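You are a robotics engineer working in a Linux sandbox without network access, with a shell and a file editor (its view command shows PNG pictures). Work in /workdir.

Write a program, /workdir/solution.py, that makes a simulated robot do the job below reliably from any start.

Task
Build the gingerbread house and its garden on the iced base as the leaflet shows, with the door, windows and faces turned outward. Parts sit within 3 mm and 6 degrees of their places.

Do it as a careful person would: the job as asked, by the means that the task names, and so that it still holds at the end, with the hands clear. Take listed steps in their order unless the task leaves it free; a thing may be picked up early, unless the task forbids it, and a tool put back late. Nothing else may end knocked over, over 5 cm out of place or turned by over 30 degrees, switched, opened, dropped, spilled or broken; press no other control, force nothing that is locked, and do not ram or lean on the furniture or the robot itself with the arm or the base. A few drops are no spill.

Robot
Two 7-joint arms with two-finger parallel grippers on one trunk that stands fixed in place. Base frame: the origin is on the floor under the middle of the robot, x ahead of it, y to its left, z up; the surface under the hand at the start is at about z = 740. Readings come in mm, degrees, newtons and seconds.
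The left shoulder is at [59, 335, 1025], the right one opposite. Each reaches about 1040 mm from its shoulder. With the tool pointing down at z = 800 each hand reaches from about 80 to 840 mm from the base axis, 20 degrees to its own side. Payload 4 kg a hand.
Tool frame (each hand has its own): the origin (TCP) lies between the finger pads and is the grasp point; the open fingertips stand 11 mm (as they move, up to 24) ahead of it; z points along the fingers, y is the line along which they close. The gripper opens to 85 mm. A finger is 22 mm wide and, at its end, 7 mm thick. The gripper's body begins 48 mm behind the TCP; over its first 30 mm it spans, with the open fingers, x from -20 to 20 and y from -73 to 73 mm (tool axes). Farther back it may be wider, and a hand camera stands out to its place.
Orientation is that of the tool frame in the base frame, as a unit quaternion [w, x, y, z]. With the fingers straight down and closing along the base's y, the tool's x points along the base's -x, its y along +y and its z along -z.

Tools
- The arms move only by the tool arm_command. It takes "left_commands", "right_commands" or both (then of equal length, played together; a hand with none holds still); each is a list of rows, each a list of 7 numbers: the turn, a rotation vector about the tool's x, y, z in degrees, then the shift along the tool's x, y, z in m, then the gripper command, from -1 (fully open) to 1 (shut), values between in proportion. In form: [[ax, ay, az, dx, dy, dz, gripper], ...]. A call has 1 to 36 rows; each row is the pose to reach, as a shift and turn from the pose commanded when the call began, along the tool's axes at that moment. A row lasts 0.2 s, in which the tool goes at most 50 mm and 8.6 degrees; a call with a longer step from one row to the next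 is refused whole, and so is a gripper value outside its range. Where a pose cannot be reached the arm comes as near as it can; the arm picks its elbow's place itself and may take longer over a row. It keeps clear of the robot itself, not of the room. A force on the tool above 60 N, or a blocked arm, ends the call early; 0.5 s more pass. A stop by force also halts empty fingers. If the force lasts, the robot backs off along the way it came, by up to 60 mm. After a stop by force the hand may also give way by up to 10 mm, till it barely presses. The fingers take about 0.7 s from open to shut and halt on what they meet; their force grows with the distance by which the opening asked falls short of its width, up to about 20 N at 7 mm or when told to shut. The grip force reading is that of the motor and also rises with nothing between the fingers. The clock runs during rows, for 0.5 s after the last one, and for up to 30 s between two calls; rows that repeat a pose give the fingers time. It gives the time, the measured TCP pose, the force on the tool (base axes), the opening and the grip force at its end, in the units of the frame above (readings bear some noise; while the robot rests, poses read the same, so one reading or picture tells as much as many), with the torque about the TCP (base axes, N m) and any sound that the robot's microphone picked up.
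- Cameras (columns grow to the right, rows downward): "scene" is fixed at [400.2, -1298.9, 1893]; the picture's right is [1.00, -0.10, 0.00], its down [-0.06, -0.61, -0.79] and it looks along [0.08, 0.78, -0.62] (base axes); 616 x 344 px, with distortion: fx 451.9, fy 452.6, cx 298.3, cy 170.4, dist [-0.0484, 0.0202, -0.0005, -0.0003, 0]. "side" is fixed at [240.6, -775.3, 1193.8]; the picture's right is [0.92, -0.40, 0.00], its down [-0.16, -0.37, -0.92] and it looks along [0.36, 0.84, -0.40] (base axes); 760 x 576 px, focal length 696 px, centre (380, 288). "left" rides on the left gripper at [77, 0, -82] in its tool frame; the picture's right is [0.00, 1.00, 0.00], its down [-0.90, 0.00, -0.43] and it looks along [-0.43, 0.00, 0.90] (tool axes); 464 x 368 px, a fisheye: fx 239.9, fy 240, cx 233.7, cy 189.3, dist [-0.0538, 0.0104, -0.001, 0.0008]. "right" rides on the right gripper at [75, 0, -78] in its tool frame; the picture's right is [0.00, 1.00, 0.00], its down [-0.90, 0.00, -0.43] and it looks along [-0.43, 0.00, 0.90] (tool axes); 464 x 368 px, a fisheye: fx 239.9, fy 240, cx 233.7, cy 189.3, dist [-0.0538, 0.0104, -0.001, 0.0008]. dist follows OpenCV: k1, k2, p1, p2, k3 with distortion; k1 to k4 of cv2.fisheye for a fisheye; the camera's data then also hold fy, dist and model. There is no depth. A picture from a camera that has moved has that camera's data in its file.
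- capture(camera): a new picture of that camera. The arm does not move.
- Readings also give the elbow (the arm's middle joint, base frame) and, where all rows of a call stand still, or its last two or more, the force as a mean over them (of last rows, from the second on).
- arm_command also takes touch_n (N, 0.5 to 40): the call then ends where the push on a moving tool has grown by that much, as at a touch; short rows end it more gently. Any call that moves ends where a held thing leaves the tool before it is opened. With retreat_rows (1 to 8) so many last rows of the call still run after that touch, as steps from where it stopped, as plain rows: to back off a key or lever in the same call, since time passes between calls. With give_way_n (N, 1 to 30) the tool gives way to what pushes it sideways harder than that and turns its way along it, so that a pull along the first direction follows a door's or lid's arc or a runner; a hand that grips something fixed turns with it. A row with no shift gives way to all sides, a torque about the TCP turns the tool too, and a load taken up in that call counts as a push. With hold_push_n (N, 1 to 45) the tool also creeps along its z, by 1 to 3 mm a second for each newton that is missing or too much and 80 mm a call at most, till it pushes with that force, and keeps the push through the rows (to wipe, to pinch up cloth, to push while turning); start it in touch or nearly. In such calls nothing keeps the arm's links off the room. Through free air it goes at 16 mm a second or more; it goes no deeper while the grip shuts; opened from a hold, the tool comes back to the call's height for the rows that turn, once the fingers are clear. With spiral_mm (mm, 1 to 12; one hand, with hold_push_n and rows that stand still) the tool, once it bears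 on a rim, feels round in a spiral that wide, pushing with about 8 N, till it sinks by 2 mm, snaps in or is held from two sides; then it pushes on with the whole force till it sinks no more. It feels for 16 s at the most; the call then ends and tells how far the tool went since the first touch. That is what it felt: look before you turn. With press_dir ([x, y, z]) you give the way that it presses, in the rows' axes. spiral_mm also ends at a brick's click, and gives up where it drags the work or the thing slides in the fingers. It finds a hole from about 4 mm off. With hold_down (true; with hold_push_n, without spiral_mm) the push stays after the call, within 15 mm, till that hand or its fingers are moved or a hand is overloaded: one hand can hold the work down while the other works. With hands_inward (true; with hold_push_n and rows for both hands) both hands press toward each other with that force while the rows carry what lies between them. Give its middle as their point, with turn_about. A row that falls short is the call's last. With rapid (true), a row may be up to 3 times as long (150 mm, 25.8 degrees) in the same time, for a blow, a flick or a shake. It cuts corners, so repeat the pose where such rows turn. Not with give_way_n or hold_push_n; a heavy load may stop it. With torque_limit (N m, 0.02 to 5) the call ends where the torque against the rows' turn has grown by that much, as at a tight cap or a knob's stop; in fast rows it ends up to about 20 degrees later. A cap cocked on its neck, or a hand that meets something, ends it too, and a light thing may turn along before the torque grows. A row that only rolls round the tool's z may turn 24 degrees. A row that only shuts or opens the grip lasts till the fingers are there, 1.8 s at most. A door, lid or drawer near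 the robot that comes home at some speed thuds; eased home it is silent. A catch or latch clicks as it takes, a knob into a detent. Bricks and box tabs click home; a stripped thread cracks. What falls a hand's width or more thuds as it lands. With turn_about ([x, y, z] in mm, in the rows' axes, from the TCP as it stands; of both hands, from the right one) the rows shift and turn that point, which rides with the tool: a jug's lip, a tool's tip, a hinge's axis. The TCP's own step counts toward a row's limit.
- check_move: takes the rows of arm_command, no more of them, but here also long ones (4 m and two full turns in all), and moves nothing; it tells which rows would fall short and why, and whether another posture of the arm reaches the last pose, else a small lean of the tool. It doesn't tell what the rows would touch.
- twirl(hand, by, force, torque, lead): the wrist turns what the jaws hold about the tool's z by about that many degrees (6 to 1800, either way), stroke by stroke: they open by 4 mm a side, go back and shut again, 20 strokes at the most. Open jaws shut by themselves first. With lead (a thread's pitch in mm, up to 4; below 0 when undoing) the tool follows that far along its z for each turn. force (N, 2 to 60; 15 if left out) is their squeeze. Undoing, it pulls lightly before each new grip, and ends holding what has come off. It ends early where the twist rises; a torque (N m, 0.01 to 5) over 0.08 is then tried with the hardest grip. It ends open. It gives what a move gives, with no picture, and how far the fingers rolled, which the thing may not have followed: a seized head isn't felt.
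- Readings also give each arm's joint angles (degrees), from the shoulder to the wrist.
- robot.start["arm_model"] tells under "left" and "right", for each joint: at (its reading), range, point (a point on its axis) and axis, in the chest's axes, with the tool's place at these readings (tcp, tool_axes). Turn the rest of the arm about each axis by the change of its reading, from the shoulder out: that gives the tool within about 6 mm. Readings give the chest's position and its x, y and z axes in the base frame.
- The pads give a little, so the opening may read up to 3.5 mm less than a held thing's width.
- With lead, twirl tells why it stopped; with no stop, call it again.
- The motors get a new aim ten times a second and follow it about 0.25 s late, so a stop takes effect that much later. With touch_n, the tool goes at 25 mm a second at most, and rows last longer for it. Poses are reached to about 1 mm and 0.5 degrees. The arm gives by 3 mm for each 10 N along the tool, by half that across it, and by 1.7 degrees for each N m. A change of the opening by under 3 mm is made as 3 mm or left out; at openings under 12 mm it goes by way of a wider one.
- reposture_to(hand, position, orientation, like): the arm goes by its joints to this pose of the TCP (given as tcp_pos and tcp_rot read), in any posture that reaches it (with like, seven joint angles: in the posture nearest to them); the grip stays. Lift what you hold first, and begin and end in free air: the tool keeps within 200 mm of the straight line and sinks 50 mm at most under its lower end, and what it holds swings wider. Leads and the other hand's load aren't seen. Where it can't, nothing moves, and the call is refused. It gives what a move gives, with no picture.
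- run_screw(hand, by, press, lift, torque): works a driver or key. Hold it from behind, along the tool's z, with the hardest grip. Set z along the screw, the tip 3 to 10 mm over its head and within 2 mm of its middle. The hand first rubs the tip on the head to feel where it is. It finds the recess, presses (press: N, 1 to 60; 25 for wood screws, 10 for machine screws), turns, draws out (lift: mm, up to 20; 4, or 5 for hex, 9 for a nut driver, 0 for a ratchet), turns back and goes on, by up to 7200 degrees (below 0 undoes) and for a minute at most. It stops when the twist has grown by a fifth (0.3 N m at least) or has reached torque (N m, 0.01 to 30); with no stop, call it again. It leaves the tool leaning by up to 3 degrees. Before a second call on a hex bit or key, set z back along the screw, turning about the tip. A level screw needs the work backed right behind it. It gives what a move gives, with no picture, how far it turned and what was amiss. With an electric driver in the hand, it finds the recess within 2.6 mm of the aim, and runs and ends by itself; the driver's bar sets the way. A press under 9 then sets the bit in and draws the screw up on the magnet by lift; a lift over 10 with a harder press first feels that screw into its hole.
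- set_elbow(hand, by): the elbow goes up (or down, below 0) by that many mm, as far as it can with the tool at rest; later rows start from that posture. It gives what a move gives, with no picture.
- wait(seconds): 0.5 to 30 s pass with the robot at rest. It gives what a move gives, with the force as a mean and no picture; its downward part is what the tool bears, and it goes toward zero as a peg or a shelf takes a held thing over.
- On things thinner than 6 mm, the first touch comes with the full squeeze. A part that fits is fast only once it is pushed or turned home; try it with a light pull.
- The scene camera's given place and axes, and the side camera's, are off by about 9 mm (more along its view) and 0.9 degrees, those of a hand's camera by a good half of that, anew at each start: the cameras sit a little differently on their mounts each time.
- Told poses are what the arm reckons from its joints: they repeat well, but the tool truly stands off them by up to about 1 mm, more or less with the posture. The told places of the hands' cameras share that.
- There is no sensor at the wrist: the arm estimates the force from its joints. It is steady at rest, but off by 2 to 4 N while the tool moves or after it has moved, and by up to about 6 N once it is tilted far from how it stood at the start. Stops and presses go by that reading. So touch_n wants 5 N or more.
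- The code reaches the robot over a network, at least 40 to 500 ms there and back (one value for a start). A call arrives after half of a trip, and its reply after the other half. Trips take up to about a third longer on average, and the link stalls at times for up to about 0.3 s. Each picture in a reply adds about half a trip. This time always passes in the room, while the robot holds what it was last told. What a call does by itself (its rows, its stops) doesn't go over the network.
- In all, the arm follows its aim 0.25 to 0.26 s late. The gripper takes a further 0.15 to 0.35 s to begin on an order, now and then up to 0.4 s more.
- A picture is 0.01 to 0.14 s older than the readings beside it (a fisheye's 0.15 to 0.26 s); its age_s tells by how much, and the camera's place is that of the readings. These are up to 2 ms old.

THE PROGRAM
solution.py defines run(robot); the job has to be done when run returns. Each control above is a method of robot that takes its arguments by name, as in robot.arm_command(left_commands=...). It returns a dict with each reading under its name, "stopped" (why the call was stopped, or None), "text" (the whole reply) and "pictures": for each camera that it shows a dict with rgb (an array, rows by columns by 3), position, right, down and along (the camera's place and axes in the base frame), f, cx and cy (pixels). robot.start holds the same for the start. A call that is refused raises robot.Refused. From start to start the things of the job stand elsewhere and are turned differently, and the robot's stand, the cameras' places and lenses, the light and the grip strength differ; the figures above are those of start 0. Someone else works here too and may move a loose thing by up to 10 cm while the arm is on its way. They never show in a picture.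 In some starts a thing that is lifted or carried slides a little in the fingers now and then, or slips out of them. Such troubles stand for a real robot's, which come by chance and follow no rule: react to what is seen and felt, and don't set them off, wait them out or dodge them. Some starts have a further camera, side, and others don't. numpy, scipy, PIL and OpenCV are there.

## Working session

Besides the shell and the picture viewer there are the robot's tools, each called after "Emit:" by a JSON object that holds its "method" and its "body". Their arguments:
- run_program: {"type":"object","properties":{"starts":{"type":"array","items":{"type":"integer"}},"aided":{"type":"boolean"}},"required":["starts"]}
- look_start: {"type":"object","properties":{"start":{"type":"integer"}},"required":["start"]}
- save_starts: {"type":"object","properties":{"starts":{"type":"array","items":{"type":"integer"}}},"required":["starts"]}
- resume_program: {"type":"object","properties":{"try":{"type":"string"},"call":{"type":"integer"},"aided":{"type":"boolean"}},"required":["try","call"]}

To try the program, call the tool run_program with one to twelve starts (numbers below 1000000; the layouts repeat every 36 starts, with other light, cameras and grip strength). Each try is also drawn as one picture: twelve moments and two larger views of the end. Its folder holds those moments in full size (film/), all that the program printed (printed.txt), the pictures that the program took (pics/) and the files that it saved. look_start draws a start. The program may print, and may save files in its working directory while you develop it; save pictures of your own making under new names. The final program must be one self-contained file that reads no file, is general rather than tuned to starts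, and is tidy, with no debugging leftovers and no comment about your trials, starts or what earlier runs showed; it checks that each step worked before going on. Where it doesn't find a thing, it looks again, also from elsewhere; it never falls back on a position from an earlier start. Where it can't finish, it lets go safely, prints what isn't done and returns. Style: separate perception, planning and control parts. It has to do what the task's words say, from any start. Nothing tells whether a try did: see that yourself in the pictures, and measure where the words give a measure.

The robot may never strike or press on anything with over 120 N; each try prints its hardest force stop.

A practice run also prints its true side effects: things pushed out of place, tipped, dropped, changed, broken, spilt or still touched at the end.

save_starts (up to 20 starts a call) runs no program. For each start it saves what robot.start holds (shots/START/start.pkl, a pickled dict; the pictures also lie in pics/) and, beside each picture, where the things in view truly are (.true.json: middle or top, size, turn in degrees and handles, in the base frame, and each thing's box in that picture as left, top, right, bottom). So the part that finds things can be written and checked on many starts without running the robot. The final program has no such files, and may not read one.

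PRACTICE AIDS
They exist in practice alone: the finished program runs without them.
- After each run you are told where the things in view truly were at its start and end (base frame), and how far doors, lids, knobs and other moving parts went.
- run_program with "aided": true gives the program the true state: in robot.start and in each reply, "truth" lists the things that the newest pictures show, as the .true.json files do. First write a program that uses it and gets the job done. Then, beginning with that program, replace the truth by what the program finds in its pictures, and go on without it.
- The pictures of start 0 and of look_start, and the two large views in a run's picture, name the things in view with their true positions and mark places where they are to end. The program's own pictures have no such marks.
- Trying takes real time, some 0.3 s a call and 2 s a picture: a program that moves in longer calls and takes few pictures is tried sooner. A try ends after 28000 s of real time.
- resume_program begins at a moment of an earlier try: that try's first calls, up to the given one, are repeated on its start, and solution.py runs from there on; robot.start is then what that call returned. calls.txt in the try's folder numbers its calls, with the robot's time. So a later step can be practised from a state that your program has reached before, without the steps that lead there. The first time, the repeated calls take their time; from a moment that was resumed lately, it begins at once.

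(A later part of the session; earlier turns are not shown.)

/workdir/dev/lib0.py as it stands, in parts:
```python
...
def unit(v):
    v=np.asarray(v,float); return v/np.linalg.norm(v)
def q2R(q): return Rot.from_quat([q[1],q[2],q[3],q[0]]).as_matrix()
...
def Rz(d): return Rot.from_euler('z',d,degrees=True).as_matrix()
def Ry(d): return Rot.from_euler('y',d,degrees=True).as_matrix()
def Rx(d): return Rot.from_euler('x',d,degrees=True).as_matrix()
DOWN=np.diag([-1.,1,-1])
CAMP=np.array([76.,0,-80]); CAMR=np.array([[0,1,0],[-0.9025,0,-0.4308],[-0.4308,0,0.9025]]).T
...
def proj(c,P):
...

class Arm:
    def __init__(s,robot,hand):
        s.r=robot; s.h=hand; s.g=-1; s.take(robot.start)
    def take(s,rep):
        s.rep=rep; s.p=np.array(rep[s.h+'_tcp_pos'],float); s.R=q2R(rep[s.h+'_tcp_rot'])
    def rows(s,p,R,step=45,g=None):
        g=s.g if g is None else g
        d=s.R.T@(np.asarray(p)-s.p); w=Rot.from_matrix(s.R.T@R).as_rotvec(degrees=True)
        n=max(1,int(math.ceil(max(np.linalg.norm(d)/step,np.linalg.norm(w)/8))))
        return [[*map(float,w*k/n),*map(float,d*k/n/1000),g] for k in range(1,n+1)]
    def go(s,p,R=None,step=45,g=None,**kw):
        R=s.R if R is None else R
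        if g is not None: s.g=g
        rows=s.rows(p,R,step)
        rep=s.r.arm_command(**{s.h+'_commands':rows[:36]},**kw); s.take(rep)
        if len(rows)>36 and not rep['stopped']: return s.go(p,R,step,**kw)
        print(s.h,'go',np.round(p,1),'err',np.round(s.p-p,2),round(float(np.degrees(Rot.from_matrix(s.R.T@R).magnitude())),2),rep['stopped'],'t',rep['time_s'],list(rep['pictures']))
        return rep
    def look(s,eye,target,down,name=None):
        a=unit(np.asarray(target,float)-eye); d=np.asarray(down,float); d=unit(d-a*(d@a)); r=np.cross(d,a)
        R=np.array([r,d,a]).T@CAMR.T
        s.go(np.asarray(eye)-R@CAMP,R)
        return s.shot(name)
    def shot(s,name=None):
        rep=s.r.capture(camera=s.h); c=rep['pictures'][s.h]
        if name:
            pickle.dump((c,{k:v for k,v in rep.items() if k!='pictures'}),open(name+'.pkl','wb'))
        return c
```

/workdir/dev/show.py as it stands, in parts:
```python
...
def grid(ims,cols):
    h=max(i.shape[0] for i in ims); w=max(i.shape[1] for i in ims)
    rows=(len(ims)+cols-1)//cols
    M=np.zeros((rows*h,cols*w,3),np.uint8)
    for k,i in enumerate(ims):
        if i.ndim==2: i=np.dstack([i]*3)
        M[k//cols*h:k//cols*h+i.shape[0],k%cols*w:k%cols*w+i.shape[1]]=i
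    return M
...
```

```bash
cd /workdir; cat >> dev/lib0.py <<'E'

SH={'left':np.array([59,335,1025.]),'right':np.array([59,-335,1025.])}
def forearm(hand,p,z,swivel=20):
    w=p-309.5*z-SH[hand]; d=np.linalg.norm(w); u=w/d; d=min(d,733)
    a=(421**2-314.5**2+d*d)/(2*d); r=math.sqrt(max(421**2-a*a,0))
    side=unit(np.cross([0,0,1.],u)); upv=np.cross(u,side)
    s=math.radians(swivel)*(1 if hand=='left' else -1)
    return unit(u*(d-a)-r*(upv*math.cos(s)+side*math.sin(s)))
def twist(hand,p,R):
    a=-unit(np.cross(forearm(hand,p,R[:,2]),R[:,2]))
    return math.degrees(math.atan2(np.cross(a,R[:,1])@R[:,2],a@R[:,1]))
def from_twist(hand,p,z,t):
    a=-unit(np.cross(forearm(hand,p,z),z)); t=math.radians(t)
    y=a*math.cos(t)+np.cross(z,a)*math.sin(t)
    return np.array([np.cross(y,z),y,z]).T
def swivel_of(rep,h):
    p=np.array(rep[h+'_tcp_pos']); z=q2R(rep[h+'_tcp_rot'])[:,2]
    w=p-309.5*z-SH[h]; u=unit(w); side=unit(np.cross([0,0,1.],u)); upv=np.cross(u,side); e=np.array(rep[h+'_elbow'])-SH[h]
    return math.degrees(math.atan2(e@side,e@upv))*(1 if h=='left' else -1), np.linalg.norm(w)
def _travel(s,p,R,step=45,**kw):
    p=np.asarray(p,float)
    j7=s.rep[s.h+'_joint angles'][6]*(1 if s.h=='left' else -1)
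    t0=twist(s.h,s.p,s.R); t0+=360*round((j7-t0)/360); t1=twist(s.h,p,R)
    n=max(1,int(np.linalg.norm(p-s.p)/step)+1)
    while True:
        P=[(s.p+(p-s.p)*k/n,) for k in range(n+1)]
        P=[(q[0],from_twist(s.h,q[0],unit(s.R[:,2]+(R[:,2]-s.R[:,2])*k/n),t0+(t1-t0)*k/n)) for k,q in enumerate(P)]
        if max(Rot.from_matrix(a[1].T@b[1]).magnitude() for a,b in zip(P,P[1:]))<math.radians(7.5): break
        n+=1
    P=P[1:]
    while P:
        rows=[[*map(float,Rot.from_matrix(s.R.T@b).as_rotvec(degrees=True)),*map(float,s.R.T@(a-s.p)/1000),s.g] for a,b in P[:20]]
        P=P[20:]
        if not P: rows+=[rows[-1]]*1
        s.take(s.r.arm_command(**{s.h+'_commands':rows},**kw))
        if s.rep['stopped']: break
    s.report('travel',p,R); return s.rep
def _report(s,w,p,R):
    sw,d=swivel_of(s.rep,s.h)
    print(s.h,w,np.round(p,1),'err',np.round(s.p-p,1),round(float(np.degrees(Rot.from_matrix(s.R.T@R).magnitude())),2),s.rep['stopped'],'t',s.rep['time_s'],'tw %.0f sw %.0f d %.0f'%(twist(s.h,s.p,s.R),sw,d),np.round(s.rep[s.h+'_joint angles']).astype(int),'F',s.rep[s.h+'_ft_force'],'w',s.rep[s.h+'_gripper_width'])
def _go(s,p,R=None,step=45,g=None,hold=1,**kw):
    R=s.R if R is None else R; p=np.asarray(p,float)
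    if g is not None: s.g=g
    rows=s.rows(p,R,step)[:35]; rows+=[rows[-1]]*hold
    s.take(s.r.arm_command(**{s.h+'_commands':rows},**kw)); s.report('go',p,R); return s.rep
def _grip(s,w):
    s.g=1 if w<=0 else max(-1,1-2*w/85)
    s.take(s.r.arm_command(**{s.h+'_commands':[[0,0,0,0,0,0,s.g]]*2})); print(s.h,'grip',w,s.rep[s.h+'_gripper_width'],s.rep[s.h+'_finger_force'],s.rep['time_s'])
def _look(s,eye,target,down,name=None):
    a=unit(np.asarray(target,float)-eye); d=np.asarray(down,float); d=unit(d-a*(d@a)); r=np.cross(d,a)
    R=np.array([r,d,a]).T@CAMR.T
    s.travel(np.asarray(eye)-R@CAMP,R)
    return s.shot(name)
Arm.travel=_travel; Arm.report=_report; Arm.go=_go; Arm.grip=_grip; Arm.look=_look
E
cat > dev/e3.py <<'E'
def run(robot):
    L=Arm(robot,'left'); Rr=Arm(robot,'right')
    b=np.array([498,71,756.])
    Rr.travel([380,-400,1080],Rz(-90)@DOWN)
    for A,sg in ((L,1),(Rr,-1)):
        k=0
        for yaw,dx,dy,z,tilt in [(0,40,-20,880,0),(60,0,0,860,0),(120,-20,0,840,10),(180,-40,0,880,0),(240,0,-20,850,-15),(280,0,-30,900,0),(180,0,0,820,25),(90,20,0,800,-20),(20,30,20,800,0)]:
            A.travel(b+[dx,dy*sg-(40 if sg<0 else 0),z-756],Rz(yaw*sg)@DOWN@Ry(tilt))
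            p0=A.p.copy()
            rep=robot.wait(seconds=0.5); A.take(rep); print('  settle',np.round(A.p-p0,1))
            A.shot(f'{A.h}{k}'); k+=1
        for w in (45,20,0):
            A.grip(w); A.shot(f'{A.h}_w{w}')
        p=A.p+[0.6,-0.8,0.5]; R=A.R@Rx(0.4)
        for i in range(3): A.go(p,R)
        A.grip(85)
        A.travel(A.p+[0,0,120],A.R)
        A.travel([380,400*sg,1080],Rz(90*sg)@DOWN)
    L.travel([500,60,1000],Rz(90)@DOWN); L.grip(7)
    Rr.look(np.array([500,-220,1000.]),[500,60,1050],[0,0,1],'gripY')
    L.travel([500,60,1000],Rz(180)@DOWN)
    Rr.shot('gripX')
    L.travel([500,60,1000],Rz(270)@DOWN)
    Rr.shot('gripY2'); L.shot('gripY2_L')
    L.grip(40); Rr.shot('gripY3')
E
cat dev/lib0.py dev/e3.py > solution.py
```

```text
(no output)
```

Emit:
{"method": "run_program", "body": {"starts": [3]}}

```text
start 3: the program ran to its end; ended at 137 s after 91 calls; force stops 0; side effects: none; picture: runs/007_start3/film.png
truly, at the start (base frame, mm): iced gingerbread base middle [498.0, 71.0, 748.0], turned 169.0 degrees; gingerbread wall middle [609.0, 374.0, 783.0], turned -88.0 degrees; gingerbread wall middle [657.0, 376.0, 783.0], turned -88.0 degrees; gingerbread door gable middle [705.0, 377.0, 813.0], turned -88.0 degrees; gingerbread window gable middle [753.0, 379.0, 813.0], turned -88.0 degrees; gingerbread fence middle [618.0, -227.0, 770.0], turned -86.0 degrees; gingerbread fence middle [626.0, -331.0, 770.0], turned -86.0 degrees; gingerbread man middle [681.0, -204.0, 787.0], turned -86.0 degrees; snowman cookie middle [687.0, -279.0, 781.0], turned -86.0 degrees; forked tree cookie middle [747.0, -217.0, 790.0], turned -86.0 degrees; pointed tree cookie middle [756.0, -321.0, 794.0], turned -86.0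 degrees; gingerbread roof middle [421.0, 347.0, 753.0], turned 5.0 degrees; candy cane middle [673.0, -360.0, 784.0], turned -86.0 degrees; gingerbread roof middle [371.0, -225.0, 753.0], turned 10.0 degrees; candy cane middle [713.0, -356.0, 784.0], turned -86.0 degrees; peppermint stick middle [751.0, 87.0, 745.0], turned -163.0 degrees
truly, at the end (base frame, mm): iced gingerbread base middle [498.0, 71.0, 748.0], turned 169.0 degrees; gingerbread wall middle [609.0, 374.0, 783.0], turned -88.0 degrees; gingerbread wall middle [657.0, 376.0, 783.0], turned -88.0 degrees; gingerbread door gable middle [705.0, 377.0, 813.0], turned -88.0 degrees; gingerbread window gable middle [753.0, 379.0, 813.0], turned -88.0 degrees; gingerbread fence middle [618.0, -227.0, 770.0], turned -86.0 degrees; gingerbread fence middle [626.0, -331.0, 770.0], turned -86.0 degrees; gingerbread man middle [681.0, -204.0, 787.0], turned -86.0 degrees; snowman cookie middle [687.0, -279.0, 781.0], turned -86.0 degrees; forked tree cookie middle [747.0, -217.0, 790.0], turned -86.0 degrees; pointed tree cookie middle [756.0, -321.0, 794.0], turned -86.0 degrees; gingerbread roof middle [421.0, 347.0, 753.0], turned 5.0 degrees; candy cane middle [673.0, -360.0, 784.0], turned -86.0 degrees; gingerbread roof middle [371.0, -225.0, 753.0], turned 10.0 degrees; candy cane middle [713.0, -356.0, 784.0], turned -86.0 degrees; peppermint stick middle [751.0, 87.0, 745.0], turned -163.0 degrees
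l [458.  31. 880.] err [-0.1 -0.1  0.2] 0.43 None t 74.3 tw 59 sw 9 d 565 [ 35  40 -12  81   9  60 -49] F [-0.2, -2.7, -1.1] w 85.2
  settle [ 0.  -0.1  0.1]
right travel [498.  51. 850.] err [ 0.8  0.3 -0.1] 0.53 None t 78.2 tw 101 sw 4 d 589 [ 31  47  -4  75 -14  58 -86] F [-1.5, -2.4, 0.9] w 85.2
  settle [-0.3  0.3  0.3]
right travel [498.  61. 900.] err [-0.4 -0.4 -0.6] 0.22 None t 82.0 tw 155 sw -9 d 619 [  49   45   15   68  -11   69 -134] F [-1.0, -1.6, 0.1] w 85.2
  settle [ 0.5 -0.3  0.2]
right travel [498.  31. 820.] err [-0.9  0.7 -0.2] 0.46 None t 87.7 tw 101 sw -4 d 487 [ 55  41   8 100  31  27 -76] F [-0.7, -3.5, -0.1] w 85.2
  settle [0.1 0.  0.3]
right travel [518.  31. 800.] err [ 0.1 -1.   0. ] 0.43 None t 93.3 tw -31 sw 23 d 659 [ 37  64 -23  54  34  83  30] F [0.6, -1.1, -0.5] w 85.2
  settle [0.  0.1 0.1]
right travel [528.  11. 800.] err [ 0.   0.1 -0.2] 0.26 None t 97.8 tw -107 sw 39 d 588 [ 14  59 -46  74  43  64  95] F [0.6, -2.3, 3.3] w 85.2
  settle [ 0.1  0.1 -0.1]
right grip 45 45.2 0.0 100.8
right grip 20 20.4 0.1 102.7
right grip 0 0.0 21.5 104.6
right go [528.7  10.4 800.2] err [ 0.3  0.6 -0.1] 0.18 None t 105.8 tw -107 sw 39 d 591 [ 15  59 -45  74  43  64  96] F [0.9, -2.2, 0.4] w 0.0
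right go [528.7  10.4 800.2] err [ 0.2 -0.3  0.3] 0.19 None t 106.9 tw -107 sw 39 d 590 [ 15  59 -45  74  43  64  96] F [-1.9, -2.3, 1.3] w 0.0
right go [528.7  10.4 800.2] err [ 0.1 -0.3  0.1] 0.18 None t 107.9 tw -107 sw 39 d 590 [ 15  59 -45  74  43  64  96] F [-1.9, -2.2, 1.2] w 0.0
right grip 85 85.2 0.1 109.8
right travel [528.3  10.6 920.2] err [-0.3 -0.4  0.3] 0.11 None t 111.2 tw -110 sw 40 d 617 [ 14  51 -50  66  38  78 100] F [-0.3, -2.0, -0.6] w 85.2
right travel [ 380. -400. 1080.] err [1.4 0.3 1.2] 0.24 None t 114.9 tw -84 sw 5 d 492 [-55   6 -46  96   4  80  98] F [1.5, -3.2, -0.7] w 85.2
left travel [ 500.   60. 1000.] err [-0.3 -0.2  0.1] 0.11 None t 117.7 tw 44 sw 17 d 592 [ 17  33 -26  74  14  77  48] F [-1.1, -1.2, -1.2] w 85.2
left grip 7 7.6 0.1 119.5
right travel [ 500.  -122.7 1052. ] err [ 0.3 -0.3  0.1] 0.26 None t 127.0 tw 48 sw 20 d 463 [-32  39 -30 103 -60  71 -48] F [-2.1, -4.7, 0.8] w 85.2
left travel [ 500.   60. 1000.] err [ 1.   0.2 -0.2] 0.2 None t 130.7 tw -46 sw 4 d 593 [ 28  31  -5  74   2  76 -33] F [-1.3, -2.2, -1.0] w 7.6
left travel [ 500.   60. 1000.] err [-0.5 -0.6  0.1] 0.23 None t 134.2 tw -136 sw -8 d 592 [  41   30   16   75   -8   76 -115] F [-0.9, -2.0, -0.4] w 7.6
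left grip 40 40.4 0.1 136.3
```

```bash
cd /workdir; head -30 runs/007_start3/printed.txt; python3 -c "
from dev.show import *
r='007_start3'
sv('a',grid([up(ld(r,n)['rgb'][::-1,::-1],1.3) for n in ['gripY','gripX','gripY2','gripY2_L','left_w20','left_w0']],3))
"
```

```text
right travel [ 380. -400. 1080.] err [-0.4 -0.2  0. ] 0.18 None t 3.5 tw -84 sw 6 d 489 [-59   5 -50  97   4  80  98] F [-1.0, -0.1, 1.0] w 85.2
left travel [538.  51. 880.] err [ 0.6 -0.3 -0.4] 0.28 None t 5.4 tw 134 sw 21 d 583 [ 15  45 -28  76  22  64 134] F [-0.9, -0.3, -2.3] w 85.2
  settle [-0.1  0.2  0.7]
left travel [498.  71. 860.] err [-0.1  0.  -0.5] 0.49 None t 9.4 tw 70 sw 10 d 530 [ 22  38 -14  89  11  53  81] F [-1.4, -1.2, -1.7] w 85.2
  settle [ 0.1  0.  -0.1]
left travel [478.  71. 840.] err [-0.3  0.5  0.7] 0.42 None t 13.5 tw 9 sw 1 d 466 [ 28  34  -1 104  -8  35  38] F [-0.5, -0.9, -0.1] w 85.2
  settle [ 0.  -0.1 -0.2]
left travel [458.  71. 880.] err [-0.1 -0.6  0.2] 0.23 None t 17.5 tw -54 sw -12 d 506 [ 47  33  22  96 -14  54 -20] F [0.1, -0.5, -0.7] w 85.2
  settle [-0.1  0.1  0. ]
left travel [498.  51. 850.] err [ 0.4  0.5 -0.1] 0.22 None t 21.5 tw -92 sw -17 d 539 [ 39  42  27  88 -37  62 -58] F [-0.8, -3.1, -1.5] w 85.2
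  settle [-0.1  0.   0.3]
left travel [498.  41. 900.] err [-0.5 -0.5 -0.8] 0.26 None t 25.2 tw -150 sw -30 d 559 [  59   42   46   84  -32   67 -108] F [-1.9, -1.0, -1.4] w 85.2
  settle [ 0.  -0.1 -0.1]
left travel [498.  71. 820.] err [0.6 0.3 0.3] 0.37 None t 31.1 tw -106 sw -15 d 414 [ 59  37  27 115  -2  12 -37] F [-1.4, -1.5, 0.7] w 85.2
  settle [ 0.  -0.1  0. ]
left travel [518.  71. 800.] err [-0.4  0.1  0.4] 0.53 None t 36.6 tw 29 sw 2 d 591 [38 52 -1 75 18 66 42] F [-2.3, -1.6, 1.1] w 85.2
  settle [0.2 0.3 0. ]
left travel [528.  91. 800.] err [-0.1 -0.7  0.3] 0.27 None t 41.0 tw 112 sw 22 d 537 [ 11  49 -28  87  27  51 112] F [-0.8, -0.7, -1.9] w 85.2
  settle [ 0.1  0.1 -0.1]
left grip 45 45.2 0.1 44.1
left grip 20 20.4 0.0 45.7
left grip 0 0.0 21.0 47.4
left go [528.6  89.6 800.7] err [ 0.6  0.6 -0.7] 0.43 None t 48.6 tw 113 sw 22 d 538 [ 10  49 -28  87  27  51 112] F [-0.7, -1.5, -1.6] w 0.0
left go [528.6  89.6 800.7] err [-0.3 -0.8  0.7] 0.32 None t 49.7 tw 112 sw 22 d 535 [ 10  48 -28  88  27  50 112] F [-1.0, -2.1, -1.1] w 0.0
left go [528.6  89.6 800.7] err [ 0.   0.3 -0.1] 0.55 None t 50.7 tw 112 sw 22 d 535 [ 11  48 -28  88  28  50 112] F [-0.8, -3.0, -0.9] w 0.0
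left grip 85 85.2 0.0 52.8
left travel [528.5  89.9 920.6] err [0.4 0.  0.2] 0.17 None t 54.2 tw 117 sw 23 d 567 [  9  40 -33  80  22  67 116] F [-1.6, -1.2, -0.6] w 85.2
left travel [ 380.  400. 1080.] err [-1.3 -0.5 -0.3] 0.2 None t 57.7 tw 84 sw 1 d 489 [-28   3 -17  98   1  80 101] F [-0.5, -1.3, -0.8] w 85.2
right travel [538.  51. 880.] err [-0.9  0.  -1.1] 0.23 None t 62.3 tw -129 sw 47 d 637 [ 18  59 -54  60  45  79 116] F [0.6, -1.7, 1.4] w 85.2
  settle [ 0.  -0.1  0.3]
```

View /workdir/v/a.png

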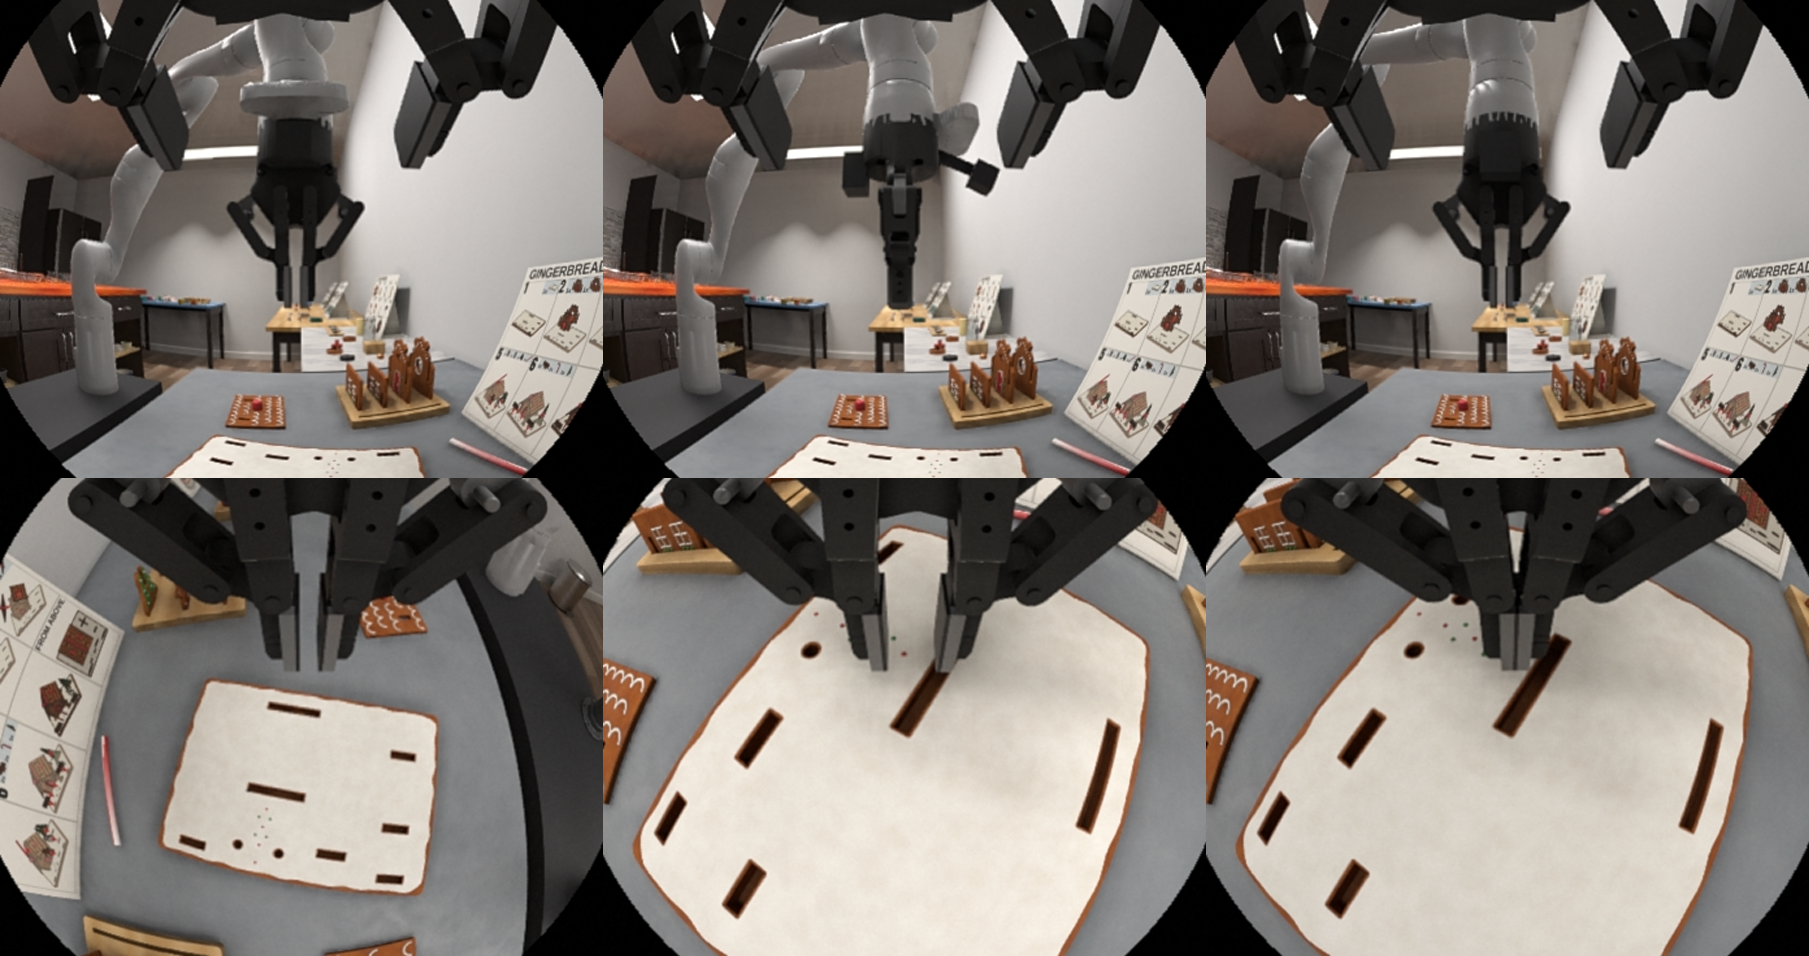

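```bash
cd /workdir; cat > dev/ba.py <<'E'
from dev.show import *
from scipy.optimize import least_squares
from scipy.ndimage import map_coordinates
def fix(c,x):
    c=dict(c); R=np.array([c['right'],c['down'],c['along']]).T
    u,_,vt=np.linalg.svd(R); R=u@vt
    c['position']=np.array(c['position'])+R@x[:3]; R=R@Rot.from_rotvec(np.radians(x[3:6])).as_matrix()
    c['right'],c['down'],c['along']=R.T; return c
def pose(x): return Rz(x[5])@Rx(x[3])@Ry(x[4]),np.array(x[:3])
SL=np.array([[-28.8,85,63,10.5],[-28.8,-15,63,10.5],[106,50,31,10.5],[106,-35,31,10.5],[41,-72,31,10.5],[-106,-92,31,10.5],[109,-92,31,10.5],[-56,-80,10.5,10.5],[-12,-80,10.5,10.5]],float)
def samples():
    S=[]
    for i,(x,y,l,w) in enumerate(SL):
        if i<7:
            for t in np.linspace(-.5,.5,int(l/3))*(l-5)/l:
                S+=[(i,t,.5,0,1),(i,t,-.5,0,-1)]
            for t in (-.22,0,.22): S+=[(i,.5,t,1,0),(i,-.5,t,-1,0)]
        else:
            for a in np.arange(12)*np.pi/6: S.append((i,.5*np.cos(a),.5*np.sin(a),np.cos(a),np.sin(a)))
    return np.array(S)
S=samples(); I=S[:,0].astype(int)
def pts(sl): return np.c_[sl[I,:2]+S[:,1:3]*sl[I,2:4],0*I]
def measure(c,R,p,sl,rad):
    P=pts(sl); T=np.c_[-S[:,4],S[:,3],0*I]; N=np.c_[S[:,3:5],0*I]
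    uv=proj(c,P@R.T+p); t=proj(c,(P+T*.1)@R.T+p)-uv; t/=np.linalg.norm(t,axis=1,keepdims=True); n=t[:,::-1]*[1,-1]
    n*=np.sign(((proj(c,(P+N*.1)@R.T+p)-uv)*n).sum(1))[:,None]
    s=np.arange(-rad-3,rad+3.01,.5); q=uv[:,None]+n[:,None]*s[None,:,None]
    im=c['rgb'].astype(float); b=map_coordinates(im[...,2],[q[...,1],q[...,0]],order=1); r=map_coordinates(im[...,0],[q[...,1],q[...,0]],order=1)
    g=np.gradient(b,axis=1); k=g[:,6:-6].argmax(1)+6; ar=np.arange(len(k))
    lo=b[ar,k-5]; hi=b[ar,k+5]; rl=r[ar,k-5]
    w=np.stack([np.maximum(g[ar,k+j]-.3*g[ar,k],0) for j in range(-4,5)],1); off=s[k]+.5*(w@np.arange(-4,5))/(w.sum(1)+1e-9)
    ok=(hi>2.5*lo)&(hi>110)&(rl>1.4*lo)&(uv[:,0]>8)&(uv[:,0]<455)&(uv[:,1]>8)&(uv[:,1]<360)
    return ok,uv+n*off[:,None],n
def solve(views,free_geo,b0,verbose=True):
    x=np.r_[np.zeros(12),b0,SL.ravel()]
    for rad in (14,9,5,2.5,2):
        R,p=pose(x[12:18]); sl=x[18:].reshape(-1,4)
        M=[measure(fix(c,x[6*h:6*h+6]),R,p,sl,rad) for h,c in views]
        def res(x,each=False):
            R,p=pose(x[12:18]); P=pts(x[18:].reshape(-1,4))@R.T+p
            o=[((proj(fix(c,x[6*h:6*h+6]),P[ok])-q[ok])*n[ok]).sum(1) for (h,c),(ok,q,n) in zip(views,M)]
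            if each: return o
            return np.concatenate(o+[x[:12]*np.tile([.02]*3+[.2]*3,2),(x[18:]-SL.ravel())*(0.02 if free_geo and rad<6 else 100)])
        x=least_squares(res,x,loss='soft_l1',f_scale=.5 if rad<6 else 2,x_scale='jac',max_nfev=30).x
    if verbose: print([ (len(o),round(float(np.sqrt(np.mean(o**2))),2)) for o in res(x,True)])
    return x,M
if __name__=='__main__':
    np.set_printoptions(precision=2,suppress=True,linewidth=150)
    r='007_start3'
    views=[(h,ld(r,f'{n}{k}')) for h,n in enumerate(['left','right']) for k in range(9)]
    x,M=solve(views,True,[498,71,756,0,0,169])
    print(x[:18].reshape(3,6)); print(x[18:].reshape(-1,4))
    pickle.dump(x,open('dev/cal3.pkl','wb'))
    P=pts(x[18:].reshape(-1,4))
    for (h,c),(ok,q,n) in zip(views,M):
        cc=fix(c,x[6*h:6*h+6])
        def f(y):
            R,p=pose(y); return ((proj(cc,P[ok]@R.T+p)-q[ok])*n[ok]).sum(1)
        s=least_squares(f,x[12:18],loss='soft_l1',f_scale=.3); print(h,s.x-x[12:18],np.std(s.fun).round(3))
E
python3 -m dev.ba
```

```text
[(225, 0.86), (248, 0.52), (238, 0.56), (235, 0.78), (218, 0.82), (249, 0.72), (153, 0.44), (204, 0.66), (219, 0.75), (236, 1.06), (224, 0.69), (230, 0.66), (239, 0.67), (244, 0.73), (220, 0.49), (183, 0.7), (159, 0.83), (171, 0.64)]
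[[  4.57  -2.6   -6.82  -0.49   0.14   0.21]
 [ -3.75  -4.04  -1.33  -0.07   0.21   0.  ]
 [499.39  71.73 753.9    0.23   0.05 168.85]]
[[ -29.03   87.05   64.53   10.63]
 [ -29.22  -14.65   64.62   10.72]
 [ 107.64   51.48   31.54   10.41]
 [ 107.82  -34.99   31.49   10.57]
 [  41.95  -72.66   31.78   10.35]
 [-108.66  -92.74   31.59   10.2 ]
 [ 110.78  -92.91   31.48   10.23]
 [ -57.83  -80.74   11.11   10.96]
 [ -13.06  -80.84   11.03   10.82]]
0 [-0.11  0.99 -1.75 -0.22  0.44  0.05] 0.151
0 [-0.28  0.64 -0.69 -0.49  0.2   0.07] 0.158
0 [ 0.38  0.36 -0.54 -0.55 -0.39  0.11] 0.114
0 [ 0.35  0.59 -1.68 -0.02 -0.63  0.03] 0.151
0 [ 0.14  0.41 -1.08  0.21 -0.35  0.02] 0.226
0 [ 0.34  0.42 -1.99  0.32  0.11  0.09] 0.148
0 [ 0.57  0.17  0.39 -0.07 -0.66  0.13] 0.126
0 [-0.52  0.4   0.01 -0.37 -0.01  0.05] 0.309
0 [-0.98  0.26  0.15 -0.44  0.32  0.11] 0.165
1 [-0.79 -0.94 -0.71 -0.21  0.28 -0.01] 0.153
1 [-0.29 -0.62 -0.6   0.16  0.26 -0.04] 0.154
1 [ 0.83 -0.54  0.06  0.28 -0.27 -0.02] 0.163
1 [ 0.61 -0.66 -0.75 -0.11 -0.53 -0.09] 0.151
1 [ 0.37 -0.93  0.18 -0.36 -0.3  -0.01] 0.164
1 [-0.17 -0.51 -0.46 -0.48 -0.22  0.01] 0.141
1 [ 0.86 -0.59  1.28 -0.02 -0.5  -0.03] 0.125
1 [-0.27  0.17  0.62  0.29 -0.02 -0.07] 0.366
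1 [-0.84 -0.15  0.54  0.04  0.38 -0.02] 0.308
```

```bash
cd /workdir; cat > dev/ba2.py <<'E'
from dev.ba import *
np.set_printoptions(precision=2,suppress=True,linewidth=150)
model=pickle.load(open('shots/3/start.pkl','rb'))['arm_model']
def axes(h,q):
    m=model[h]; R=np.eye(3); t=np.array([0,0,1024.8]); A=[];P=[]
    for a,p,q0,qi in zip(m['axis'],m['point'],m['at'],q):
        a=unit(a); p=np.array(p); A.append(R@a); P.append(R@p+t)
        Q=Rot.from_rotvec(a*np.radians(qi-q0)).as_matrix(); t=t+R@(p-Q@p); R=R@Q
    return np.array(A),np.array(P),R@np.array(m['tcp'])+t,R@np.array(m['tool_axes']).T
def bend(c,A,P,dq):
    c=dict(c); w=np.radians(dq)[:,None]*A; p=np.array(c['position'])
    c['position']=p+np.cross(w,p-P).sum(0); Q=Rot.from_rotvec(w.sum(0)).as_matrix()
    for k in ('right','down','along'): c[k]=Q@c[k]
    return c
if __name__=='__main__':
    r='007_start3'; V=[]
    for h,n in enumerate(['left','right']):
        for k in range(9):
            c,rep=pickle.load(open(f'runs/{r}/{n}{k}.pkl','rb')); A,P,p,R=axes(n,rep[n+'_joint angles']); V.append((h,c,A,P))
            Rt=q2R(rep[n+'_tcp_rot']); Rc=np.array([c['right'],c['down'],c['along']]).T
            if k<4: print(n,p-rep[n+'_tcp_pos'],Rot.from_matrix(R.T@Rt).as_rotvec(degrees=True),Rt.T@(c['position']-rep[n+'_tcp_pos']),Rot.from_matrix(CAMR.T@Rt.T@Rc).as_rotvec(degrees=True))
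    x=pickle.load(open('dev/cal3.pkl','rb')); x=np.r_[x,np.zeros(14)]
    R,p=pose(x[12:18]); M=[measure(fix(c,x[6*h:6*h+6]),R,p,x[18:54].reshape(-1,4),2.5) for h,c,A,P in V]
    def cam(x,v): h,c,A,P=v; return fix(bend(c,A,P,x[54+7*h:61+7*h]),x[6*h:6*h+6])
    def res(x,each=False):
        R,p=pose(x[12:18]); P=pts(x[18:54].reshape(-1,4))@R.T+p
        o=[((proj(cam(x,v),P[ok])-q[ok])*n[ok]).sum(1) for v,(ok,q,n) in zip(V,M)]
        if each: return o
        return np.concatenate(o+[x[:12]*np.tile([.02]*3+[.2]*3,2),(x[18:54]-SL.ravel())*0.02,x[54:]*3])
    x=least_squares(res,x,loss='soft_l1',f_scale=.5,x_scale='jac',max_nfev=30).x
    print([round(float(np.sqrt(np.mean(o**2))),2) for o in res(x,True)])
    print(x[:18].reshape(3,6)); print(x[18:54].reshape(-1,4)); print(x[54:].reshape(2,7))
    P=pts(x[18:54].reshape(-1,4))
    for v,(ok,q,n) in zip(V,M):
        cc=cam(x,v)
        def f(y):
            R,p=pose(y); return ((proj(cc,P[ok]@R.T+p)-q[ok])*n[ok]).sum(1)
        s=least_squares(f,x[12:18],loss='soft_l1',f_scale=.3); print(v[0],s.x-x[12:18],np.std(s.fun).round(3))
E
python3 -m dev.ba2
```

```text
Traceback (most recent call last):
  File "/workdir/dev/ba2.py", line 19, in <module>
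    c,rep=pickle.load(open(f'runs/{r}/{n}{k}.pkl','rb')); A,P,p,R=axes(n,rep[n+'_joint angles']); V.append((h,c,A,P))
                                                                         ~~~^^^^^^^^^^^^^^^^^^^
KeyError: 'left_joint angles'
```

```bash
cd /workdir; python3 - <<'E'
import re,pickle
print(pickle.load(open('runs/007_start3/left0.pkl','rb'))[1])
s=open('dev/ba2.py').read()
s=s.replace("r='007_start3'; V=[]","""r='007_start3'; V=[]
    import re
    ln=open(f'runs/{r}/printed.txt').read().split('\\n'); J=[np.array(re.search(r'd \\d+ \\[(.*?)\\]',a).group(1).split(),float) for a,b in zip(ln,ln[1:]) if 'settle' in b]""")
s=s.replace("rep[n+'_joint angles']","J[9*h+k]")
s=re.sub(r"            Rt=.*\n.*\n","",s)
open('dev/ba2.py','w').write(s)
E
python3 -m dev.ba2
```

```text
{'stopped': None, 'text': 'taken', 'taken': ''}
[0.18, 0.21, 0.14, 0.24, 0.21, 0.2, 0.16, 0.35, 0.24, 0.15, 0.21, 0.16, 0.16, 0.2, 0.19, 0.14, 0.44, 0.22]
[[  3.37   0.05  -5.75   0.     0.42  -0.11]
 [ -3.75  -1.98   0.66   0.31   0.23  -0.14]
 [498.97  70.86 755.17   0.06  -0.03 168.83]]
[[ -28.63   84.93   63.46   10.45]
 [ -28.62  -15.03   63.44   10.43]
 [ 106.33   49.98   31.2    10.24]
 [ 106.35  -34.99   31.25   10.33]
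 [  41.37  -71.99   31.33   10.22]
 [-106.53  -91.91   31.06   10.06]
 [ 109.41  -92.02   31.12   10.05]
 [ -56.64  -79.95   10.88   10.84]
 [ -12.63  -80.03   10.89   10.73]]
[[ 0.09  0.1  -0.   -0.07 -0.01  0.04  0.36]
 [ 0.02  0.07 -0.1  -0.02  0.04 -0.06 -0.18]]
0 [ 0.13  0.01 -0.15 -0.09  0.03  0.01] 0.133
0 [-0.22 -0.06  0.03 -0.02 -0.    0.01] 0.119
0 [ 0.02  0.03 -0.17  0.   -0.07  0.01] 0.089
0 [-0.1   0.25 -0.06  0.13 -0.   -0.03] 0.112
0 [-0.06 -0.04 -0.08 -0.02  0.   -0.  ] 0.208
0 [ 0.15 -0.13 -0.14  0.01  0.14  0.02] 0.132
0 [ 0.08 -0.04  0.24  0.06 -0.09 -0.01] 0.116
0 [-0.04 -0.02  0.02  0.2   0.08 -0.02] 0.317
0 [-0.07 -0.06  0.24 -0.11 -0.05  0.03] 0.149
1 [-0.07  0.05 -0.01 -0.03  0.04 -0.02] 0.133
1 [-0.24 -0.06 -0.19 -0.03  0.02  0.  ] 0.131
1 [ 0.14 -0.01  0.02  0.02 -0.05  0.02] 0.134
1 [-0.14 -0.08 -0.15 -0.12 -0.02 -0.04] 0.114
1 [ 0.17 -0.03 -0.03  0.01  0.1  -0.03] 0.156
1 [-0.2   0.14 -0.32 -0.12  0.04  0.02] 0.123
1 [ 0.1   0.    0.11 -0.03 -0.1   0.05] 0.098
1 [ 0.05  0.01 -0.02  0.02 -0.09 -0.05] 0.383
1 [ 0.1   0.03  0.13  0.06  0.03 -0.04] 0.151
```

```bash
cd /workdir; python3 - <<'E'
s=open('dev/lib0.py').read()
s=s.replace("pickle.dump((c,{k:v for k,v in rep.items() if k!='pictures'}),","pickle.dump((c,{k:v for k,v in LAST.items() if k!='pictures'}),")
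s=s.replace("        s.rep=rep; s.p","        LAST.update(rep); s.rep=rep; s.p").replace("class Arm:","LAST={}\nclass Arm:")
open('dev/lib0.py','w').write(s)
E
cat > dev/e4.py <<'E'
def show(A,O,name,p,yaw,zc,sg,put=True):
    R=Rz(yaw+180*(sg>0))@DOWN; p=np.array(p,float)
    A.travel(p+[-20,0,60],R); A.grip(22); A.go(p+[0,0,45],R); A.shot(name+'_hover')
    A.go(p,R,step=15,touch_n=8); A.grip(0); A.shot(name+'_grasp')
    A.go(p+[0,0,25],R,step=8); A.go(p+[-25,0,90],R)
    for side,(y,dy) in enumerate([(180,0),(360,0)]):
        q=np.array([500,50*sg,1000.]); 
        if side==0:
            A.travel(q+[0,0,0],Rz(180*sg)@DOWN)
        else:
            A.travel(q,Rz(30*sg)@DOWN)
        n=Rz(30*sg*side)@np.array([0,-sg,0.])
        c=q+[0,0,-zc]
        O.look(c+n*(190 if zc>30 else 165)+[0,0,-5],c+[0,0,12],[0,0,-1],name+f'_{side}')
        if side==0: A.shot(name+'_own')
    O.travel([400,-330*sg,1050],Rz(-150*sg)@DOWN)
    A.travel(p+[-25,0,90],R); A.go(p+[0,0,25],R); A.go(p+[0,0,25],R); A.go(p+[0,0,-0.5],R,step=5,touch_n=8); A.grip(22); A.go(p+[0,0,45],R); A.go(p+[-25,0,90],R)
def run(robot):
    L=Arm(robot,'left'); Rr=Arm(robot,'right')
    Rr.travel([400,-330,1050],Rz(-150)@DOWN)
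    show(L,Rr,'wall',[609,374,815],-88,32,1)
    show(L,Rr,'door',[705,377,872],-88,55,1)
    L.travel([400,330,1050],Rz(150)@DOWN)
    for n,p,zc in [('fence',[618,-227,795],25),('man',[681,-204,829],42),('snow',[687,-279,822],40),('fork',[747,-217,828],40),('point',[756,-321,838],45),('cane',[673,-360,828],42)]:
        show(Rr,L,n,p,-86,zc,-1)
E
cat dev/lib0.py dev/e4.py > solution.py
```

```text
(no output)
```

Emit:
{"method": "run_program", "body": {"starts": [3]}}

```text
start 3: the program ran to its end; ended at 393 s after 212 calls; force stops 0; side effects: gb wall0 broken; gb door broken; gb fence0 broken; gb man broken; gb snowman broken; gb tree a broken; picture: runs/008_start3/film.png
truly, at the start (base frame, mm): iced gingerbread base middle [498.0, 71.0, 748.0], turned 169.0 degrees; gingerbread wall middle [609.0, 374.0, 783.0], turned -88.0 degrees; gingerbread wall middle [657.0, 376.0, 783.0], turned -88.0 degrees; gingerbread door gable middle [705.0, 377.0, 813.0], turned -88.0 degrees; gingerbread window gable middle [753.0, 379.0, 813.0], turned -88.0 degrees; gingerbread fence middle [618.0, -227.0, 770.0], turned -86.0 degrees; gingerbread fence middle [626.0, -331.0, 770.0], turned -86.0 degrees; gingerbread man middle [681.0, -204.0, 787.0], turned -86.0 degrees; snowman cookie middle [687.0, -279.0, 781.0], turned -86.0 degrees; forked tree cookie middle [747.0, -217.0, 790.0], turned -86.0 degrees; pointed tree cookie middle [756.0, -321.0, 794.0], turned -86.0 degrees; gingerbread roof middle [421.0, 347.0, 753.0], turned 5.0 degrees; candy cane middle [673.0, -360.0, 784.0], turned -86.0 degrees; gingerbread roof middle [371.0, -225.0, 753.0], turned 10.0 degrees; candy cane middle [713.0, -356.0, 784.0], turned -86.0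 degrees; peppermint stick middle [751.0, 87.0, 745.0], turned -163.0 degrees
truly, at the end (base frame, mm): iced gingerbread base middle [498.0, 71.0, 748.0], turned 169.0 degrees; gingerbread wall middle [-7952.0, 4847.0, -59963.0], turned -88.0 degrees; gingerbread wall middle [742.0, 381.0, 783.0], turned -71.0 degrees; gingerbread door gable middle [-7952.0, 6847.0, -59945.0], turned -88.0 degrees; gingerbread window gable middle [844.0, 415.0, 813.0], turned -71.0 degrees; gingerbread fence middle [-7953.0, 8847.0, -59988.0], turned -86.0 degrees; gingerbread fence middle [626.0, -331.0, 770.0], turned -86.0 degrees; gingerbread man middle [681.0, -204.0, 787.0], turned -86.0 degrees; snowman cookie middle [687.0, -279.0, 781.0], turned -86.0 degrees; forked tree cookie middle [747.0, -217.0, 790.0], turned -86.0 degrees; pointed tree cookie middle [756.0, -320.0, 794.0], turned -86.0 degrees; gingerbread roof middle [644.0, 287.0, 753.0], turned 19.0 degrees; candy cane middle [673.0, -361.0, 783.0], turned -87.0 degrees; gingerbread roof middle [371.0, -225.0, 753.0], turned 10.0 degrees; candy cane middle [713.0, -358.0, 783.0], turned -86.0 degrees; peppermint stick middle [751.0, 87.0, 745.0], turned -163.0 degrees
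 74] F [0.7, -3.7, 1.9] w 22.0
right grip 22 22.0 0.0 347.6
right go [ 673. -360.  873.] err [-0.2 -0.3 -0.3] 0.32 None t 348.6 tw -84 sw 39 d 634 [-21  57 -45  61  38  76  75] F [0.2, -5.0, 1.2] w 22.0
right go [ 673. -360.  828.] err [ 0.4 -0.2  0.4] 0.21 None t 351.5 tw -83 sw 38 d 625 [-21  60 -43  63  39  70  74] F [0.6, -1.9, 2.4] w 22.0
right grip 0 8.0 29.1 353.1
right go [ 673. -360.  853.] err [-0.2  0.8 -0.5] 0.33 None t 355.1 tw -84 sw 38 d 629 [-21  58 -44  62  38  73  75] F [0.8, -2.8, 0.6] w 8.0
right go [ 648. -360.  918.] err [ 0.8 -0.2  0.4] 0.46 None t 356.4 tw -84 sw 38 d 625 [-23  52 -47  63  36  78  75] F [0.7, -3.4, 0.8] w 8.0
right travel [ 500.  -50. 1000.] err [-1.9 -0.8 -0.2] 0.26 None t 359.9 tw 46 sw 18 d 595 [ 17  34 -28  73  15  77 -44] F [-0.2, -2.8, 1.0] w 8.0
left travel [500.   32.4 928.4] err [-0.4  5.1  4.1] 1.48 stopped in row 10 (left hand): the arm was blocked (forearm on something outside); the commanded pose is now the measured one t 367.6 tw 173 sw 30 d 507 [-14  86 -25  94 -79  96 172] F [-2.2, -3.2, -0.4] w 22.4
right travel [ 500.  -50. 1000.] err [-0.6 -0.3 -0.4] 0.21 None t 372.9 tw -103 sw 45 d 597 [  3  44 -62  72  38  86  90] F [0.4, -3.6, -0.8] w 8.0
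left travel [541.2  21.4 928.4] err [-38.5  13.5   5.8] 26.27 stopped in row 2 (left hand): the arm was blocked; the commanded pose is now the measured one t 373.9 tw 170 sw 30 d 522 [-13  86 -25  90 -78  97 169] F [-1.9, -2.6, 0.9] w 22.4
left travel [ 400.  330. 1050.] err [-0.9  0.1  0.5] 0.17 None t 381.7 tw 12 sw -1 d 478 [  8   5   9 101  -1  75  32] F [-1.1, -1.8, -0.3] w 22.4
right travel [ 648. -360.  918.] err [-0.2 -0.5  0. ] 0.36 None t 384.3 tw -84 sw 38 d 622 [-23  52 -47  64  36  77  75] F [-1.9, -4.4, -0.1] w 8.0
right go [ 673. -360.  853.] err [0.  0.5 0.3] 0.18 None t 385.5 tw -84 sw 39 d 630 [-21  59 -45  62  39  74  74] F [-0.7, -3.0, 1.4] w 8.0
right go [ 673. -360.  853.] err [0.1 0.6 0.3] 0.29 None t 386.6 tw -84 sw 39 d 631 [-21  59 -45  62  39  74  74] F [-1.2, -2.6, 2.3] w 8.0
right go [ 673.  -360.   827.5] err [ 0.4 -0.6  0.9] 0.61 None t 388.6 tw -83 sw 39 d 625 [-21  60 -44  63  40  71  74] F [-1.2, -4.2, 3.8] w 8.0
right grip 22 22.0 0.1 390.0
right go [ 673. -360.  873.] err [-0.5  0.9 -0.5] 0.47 None t 391.3 tw -84 sw 38 d 632 [-21  57 -45  61  38  75  75] F [-0.3, -3.2, -0.8] w 22.0
right go [ 648. -360.  918.] err [-0.1 -0.3  0.8] 0.33 None t 392.5 tw -84 sw 38 d 624 [-23  52 -47  64  35  78  76] F [-1.0, -1.1, 0.0] w 22.0
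```

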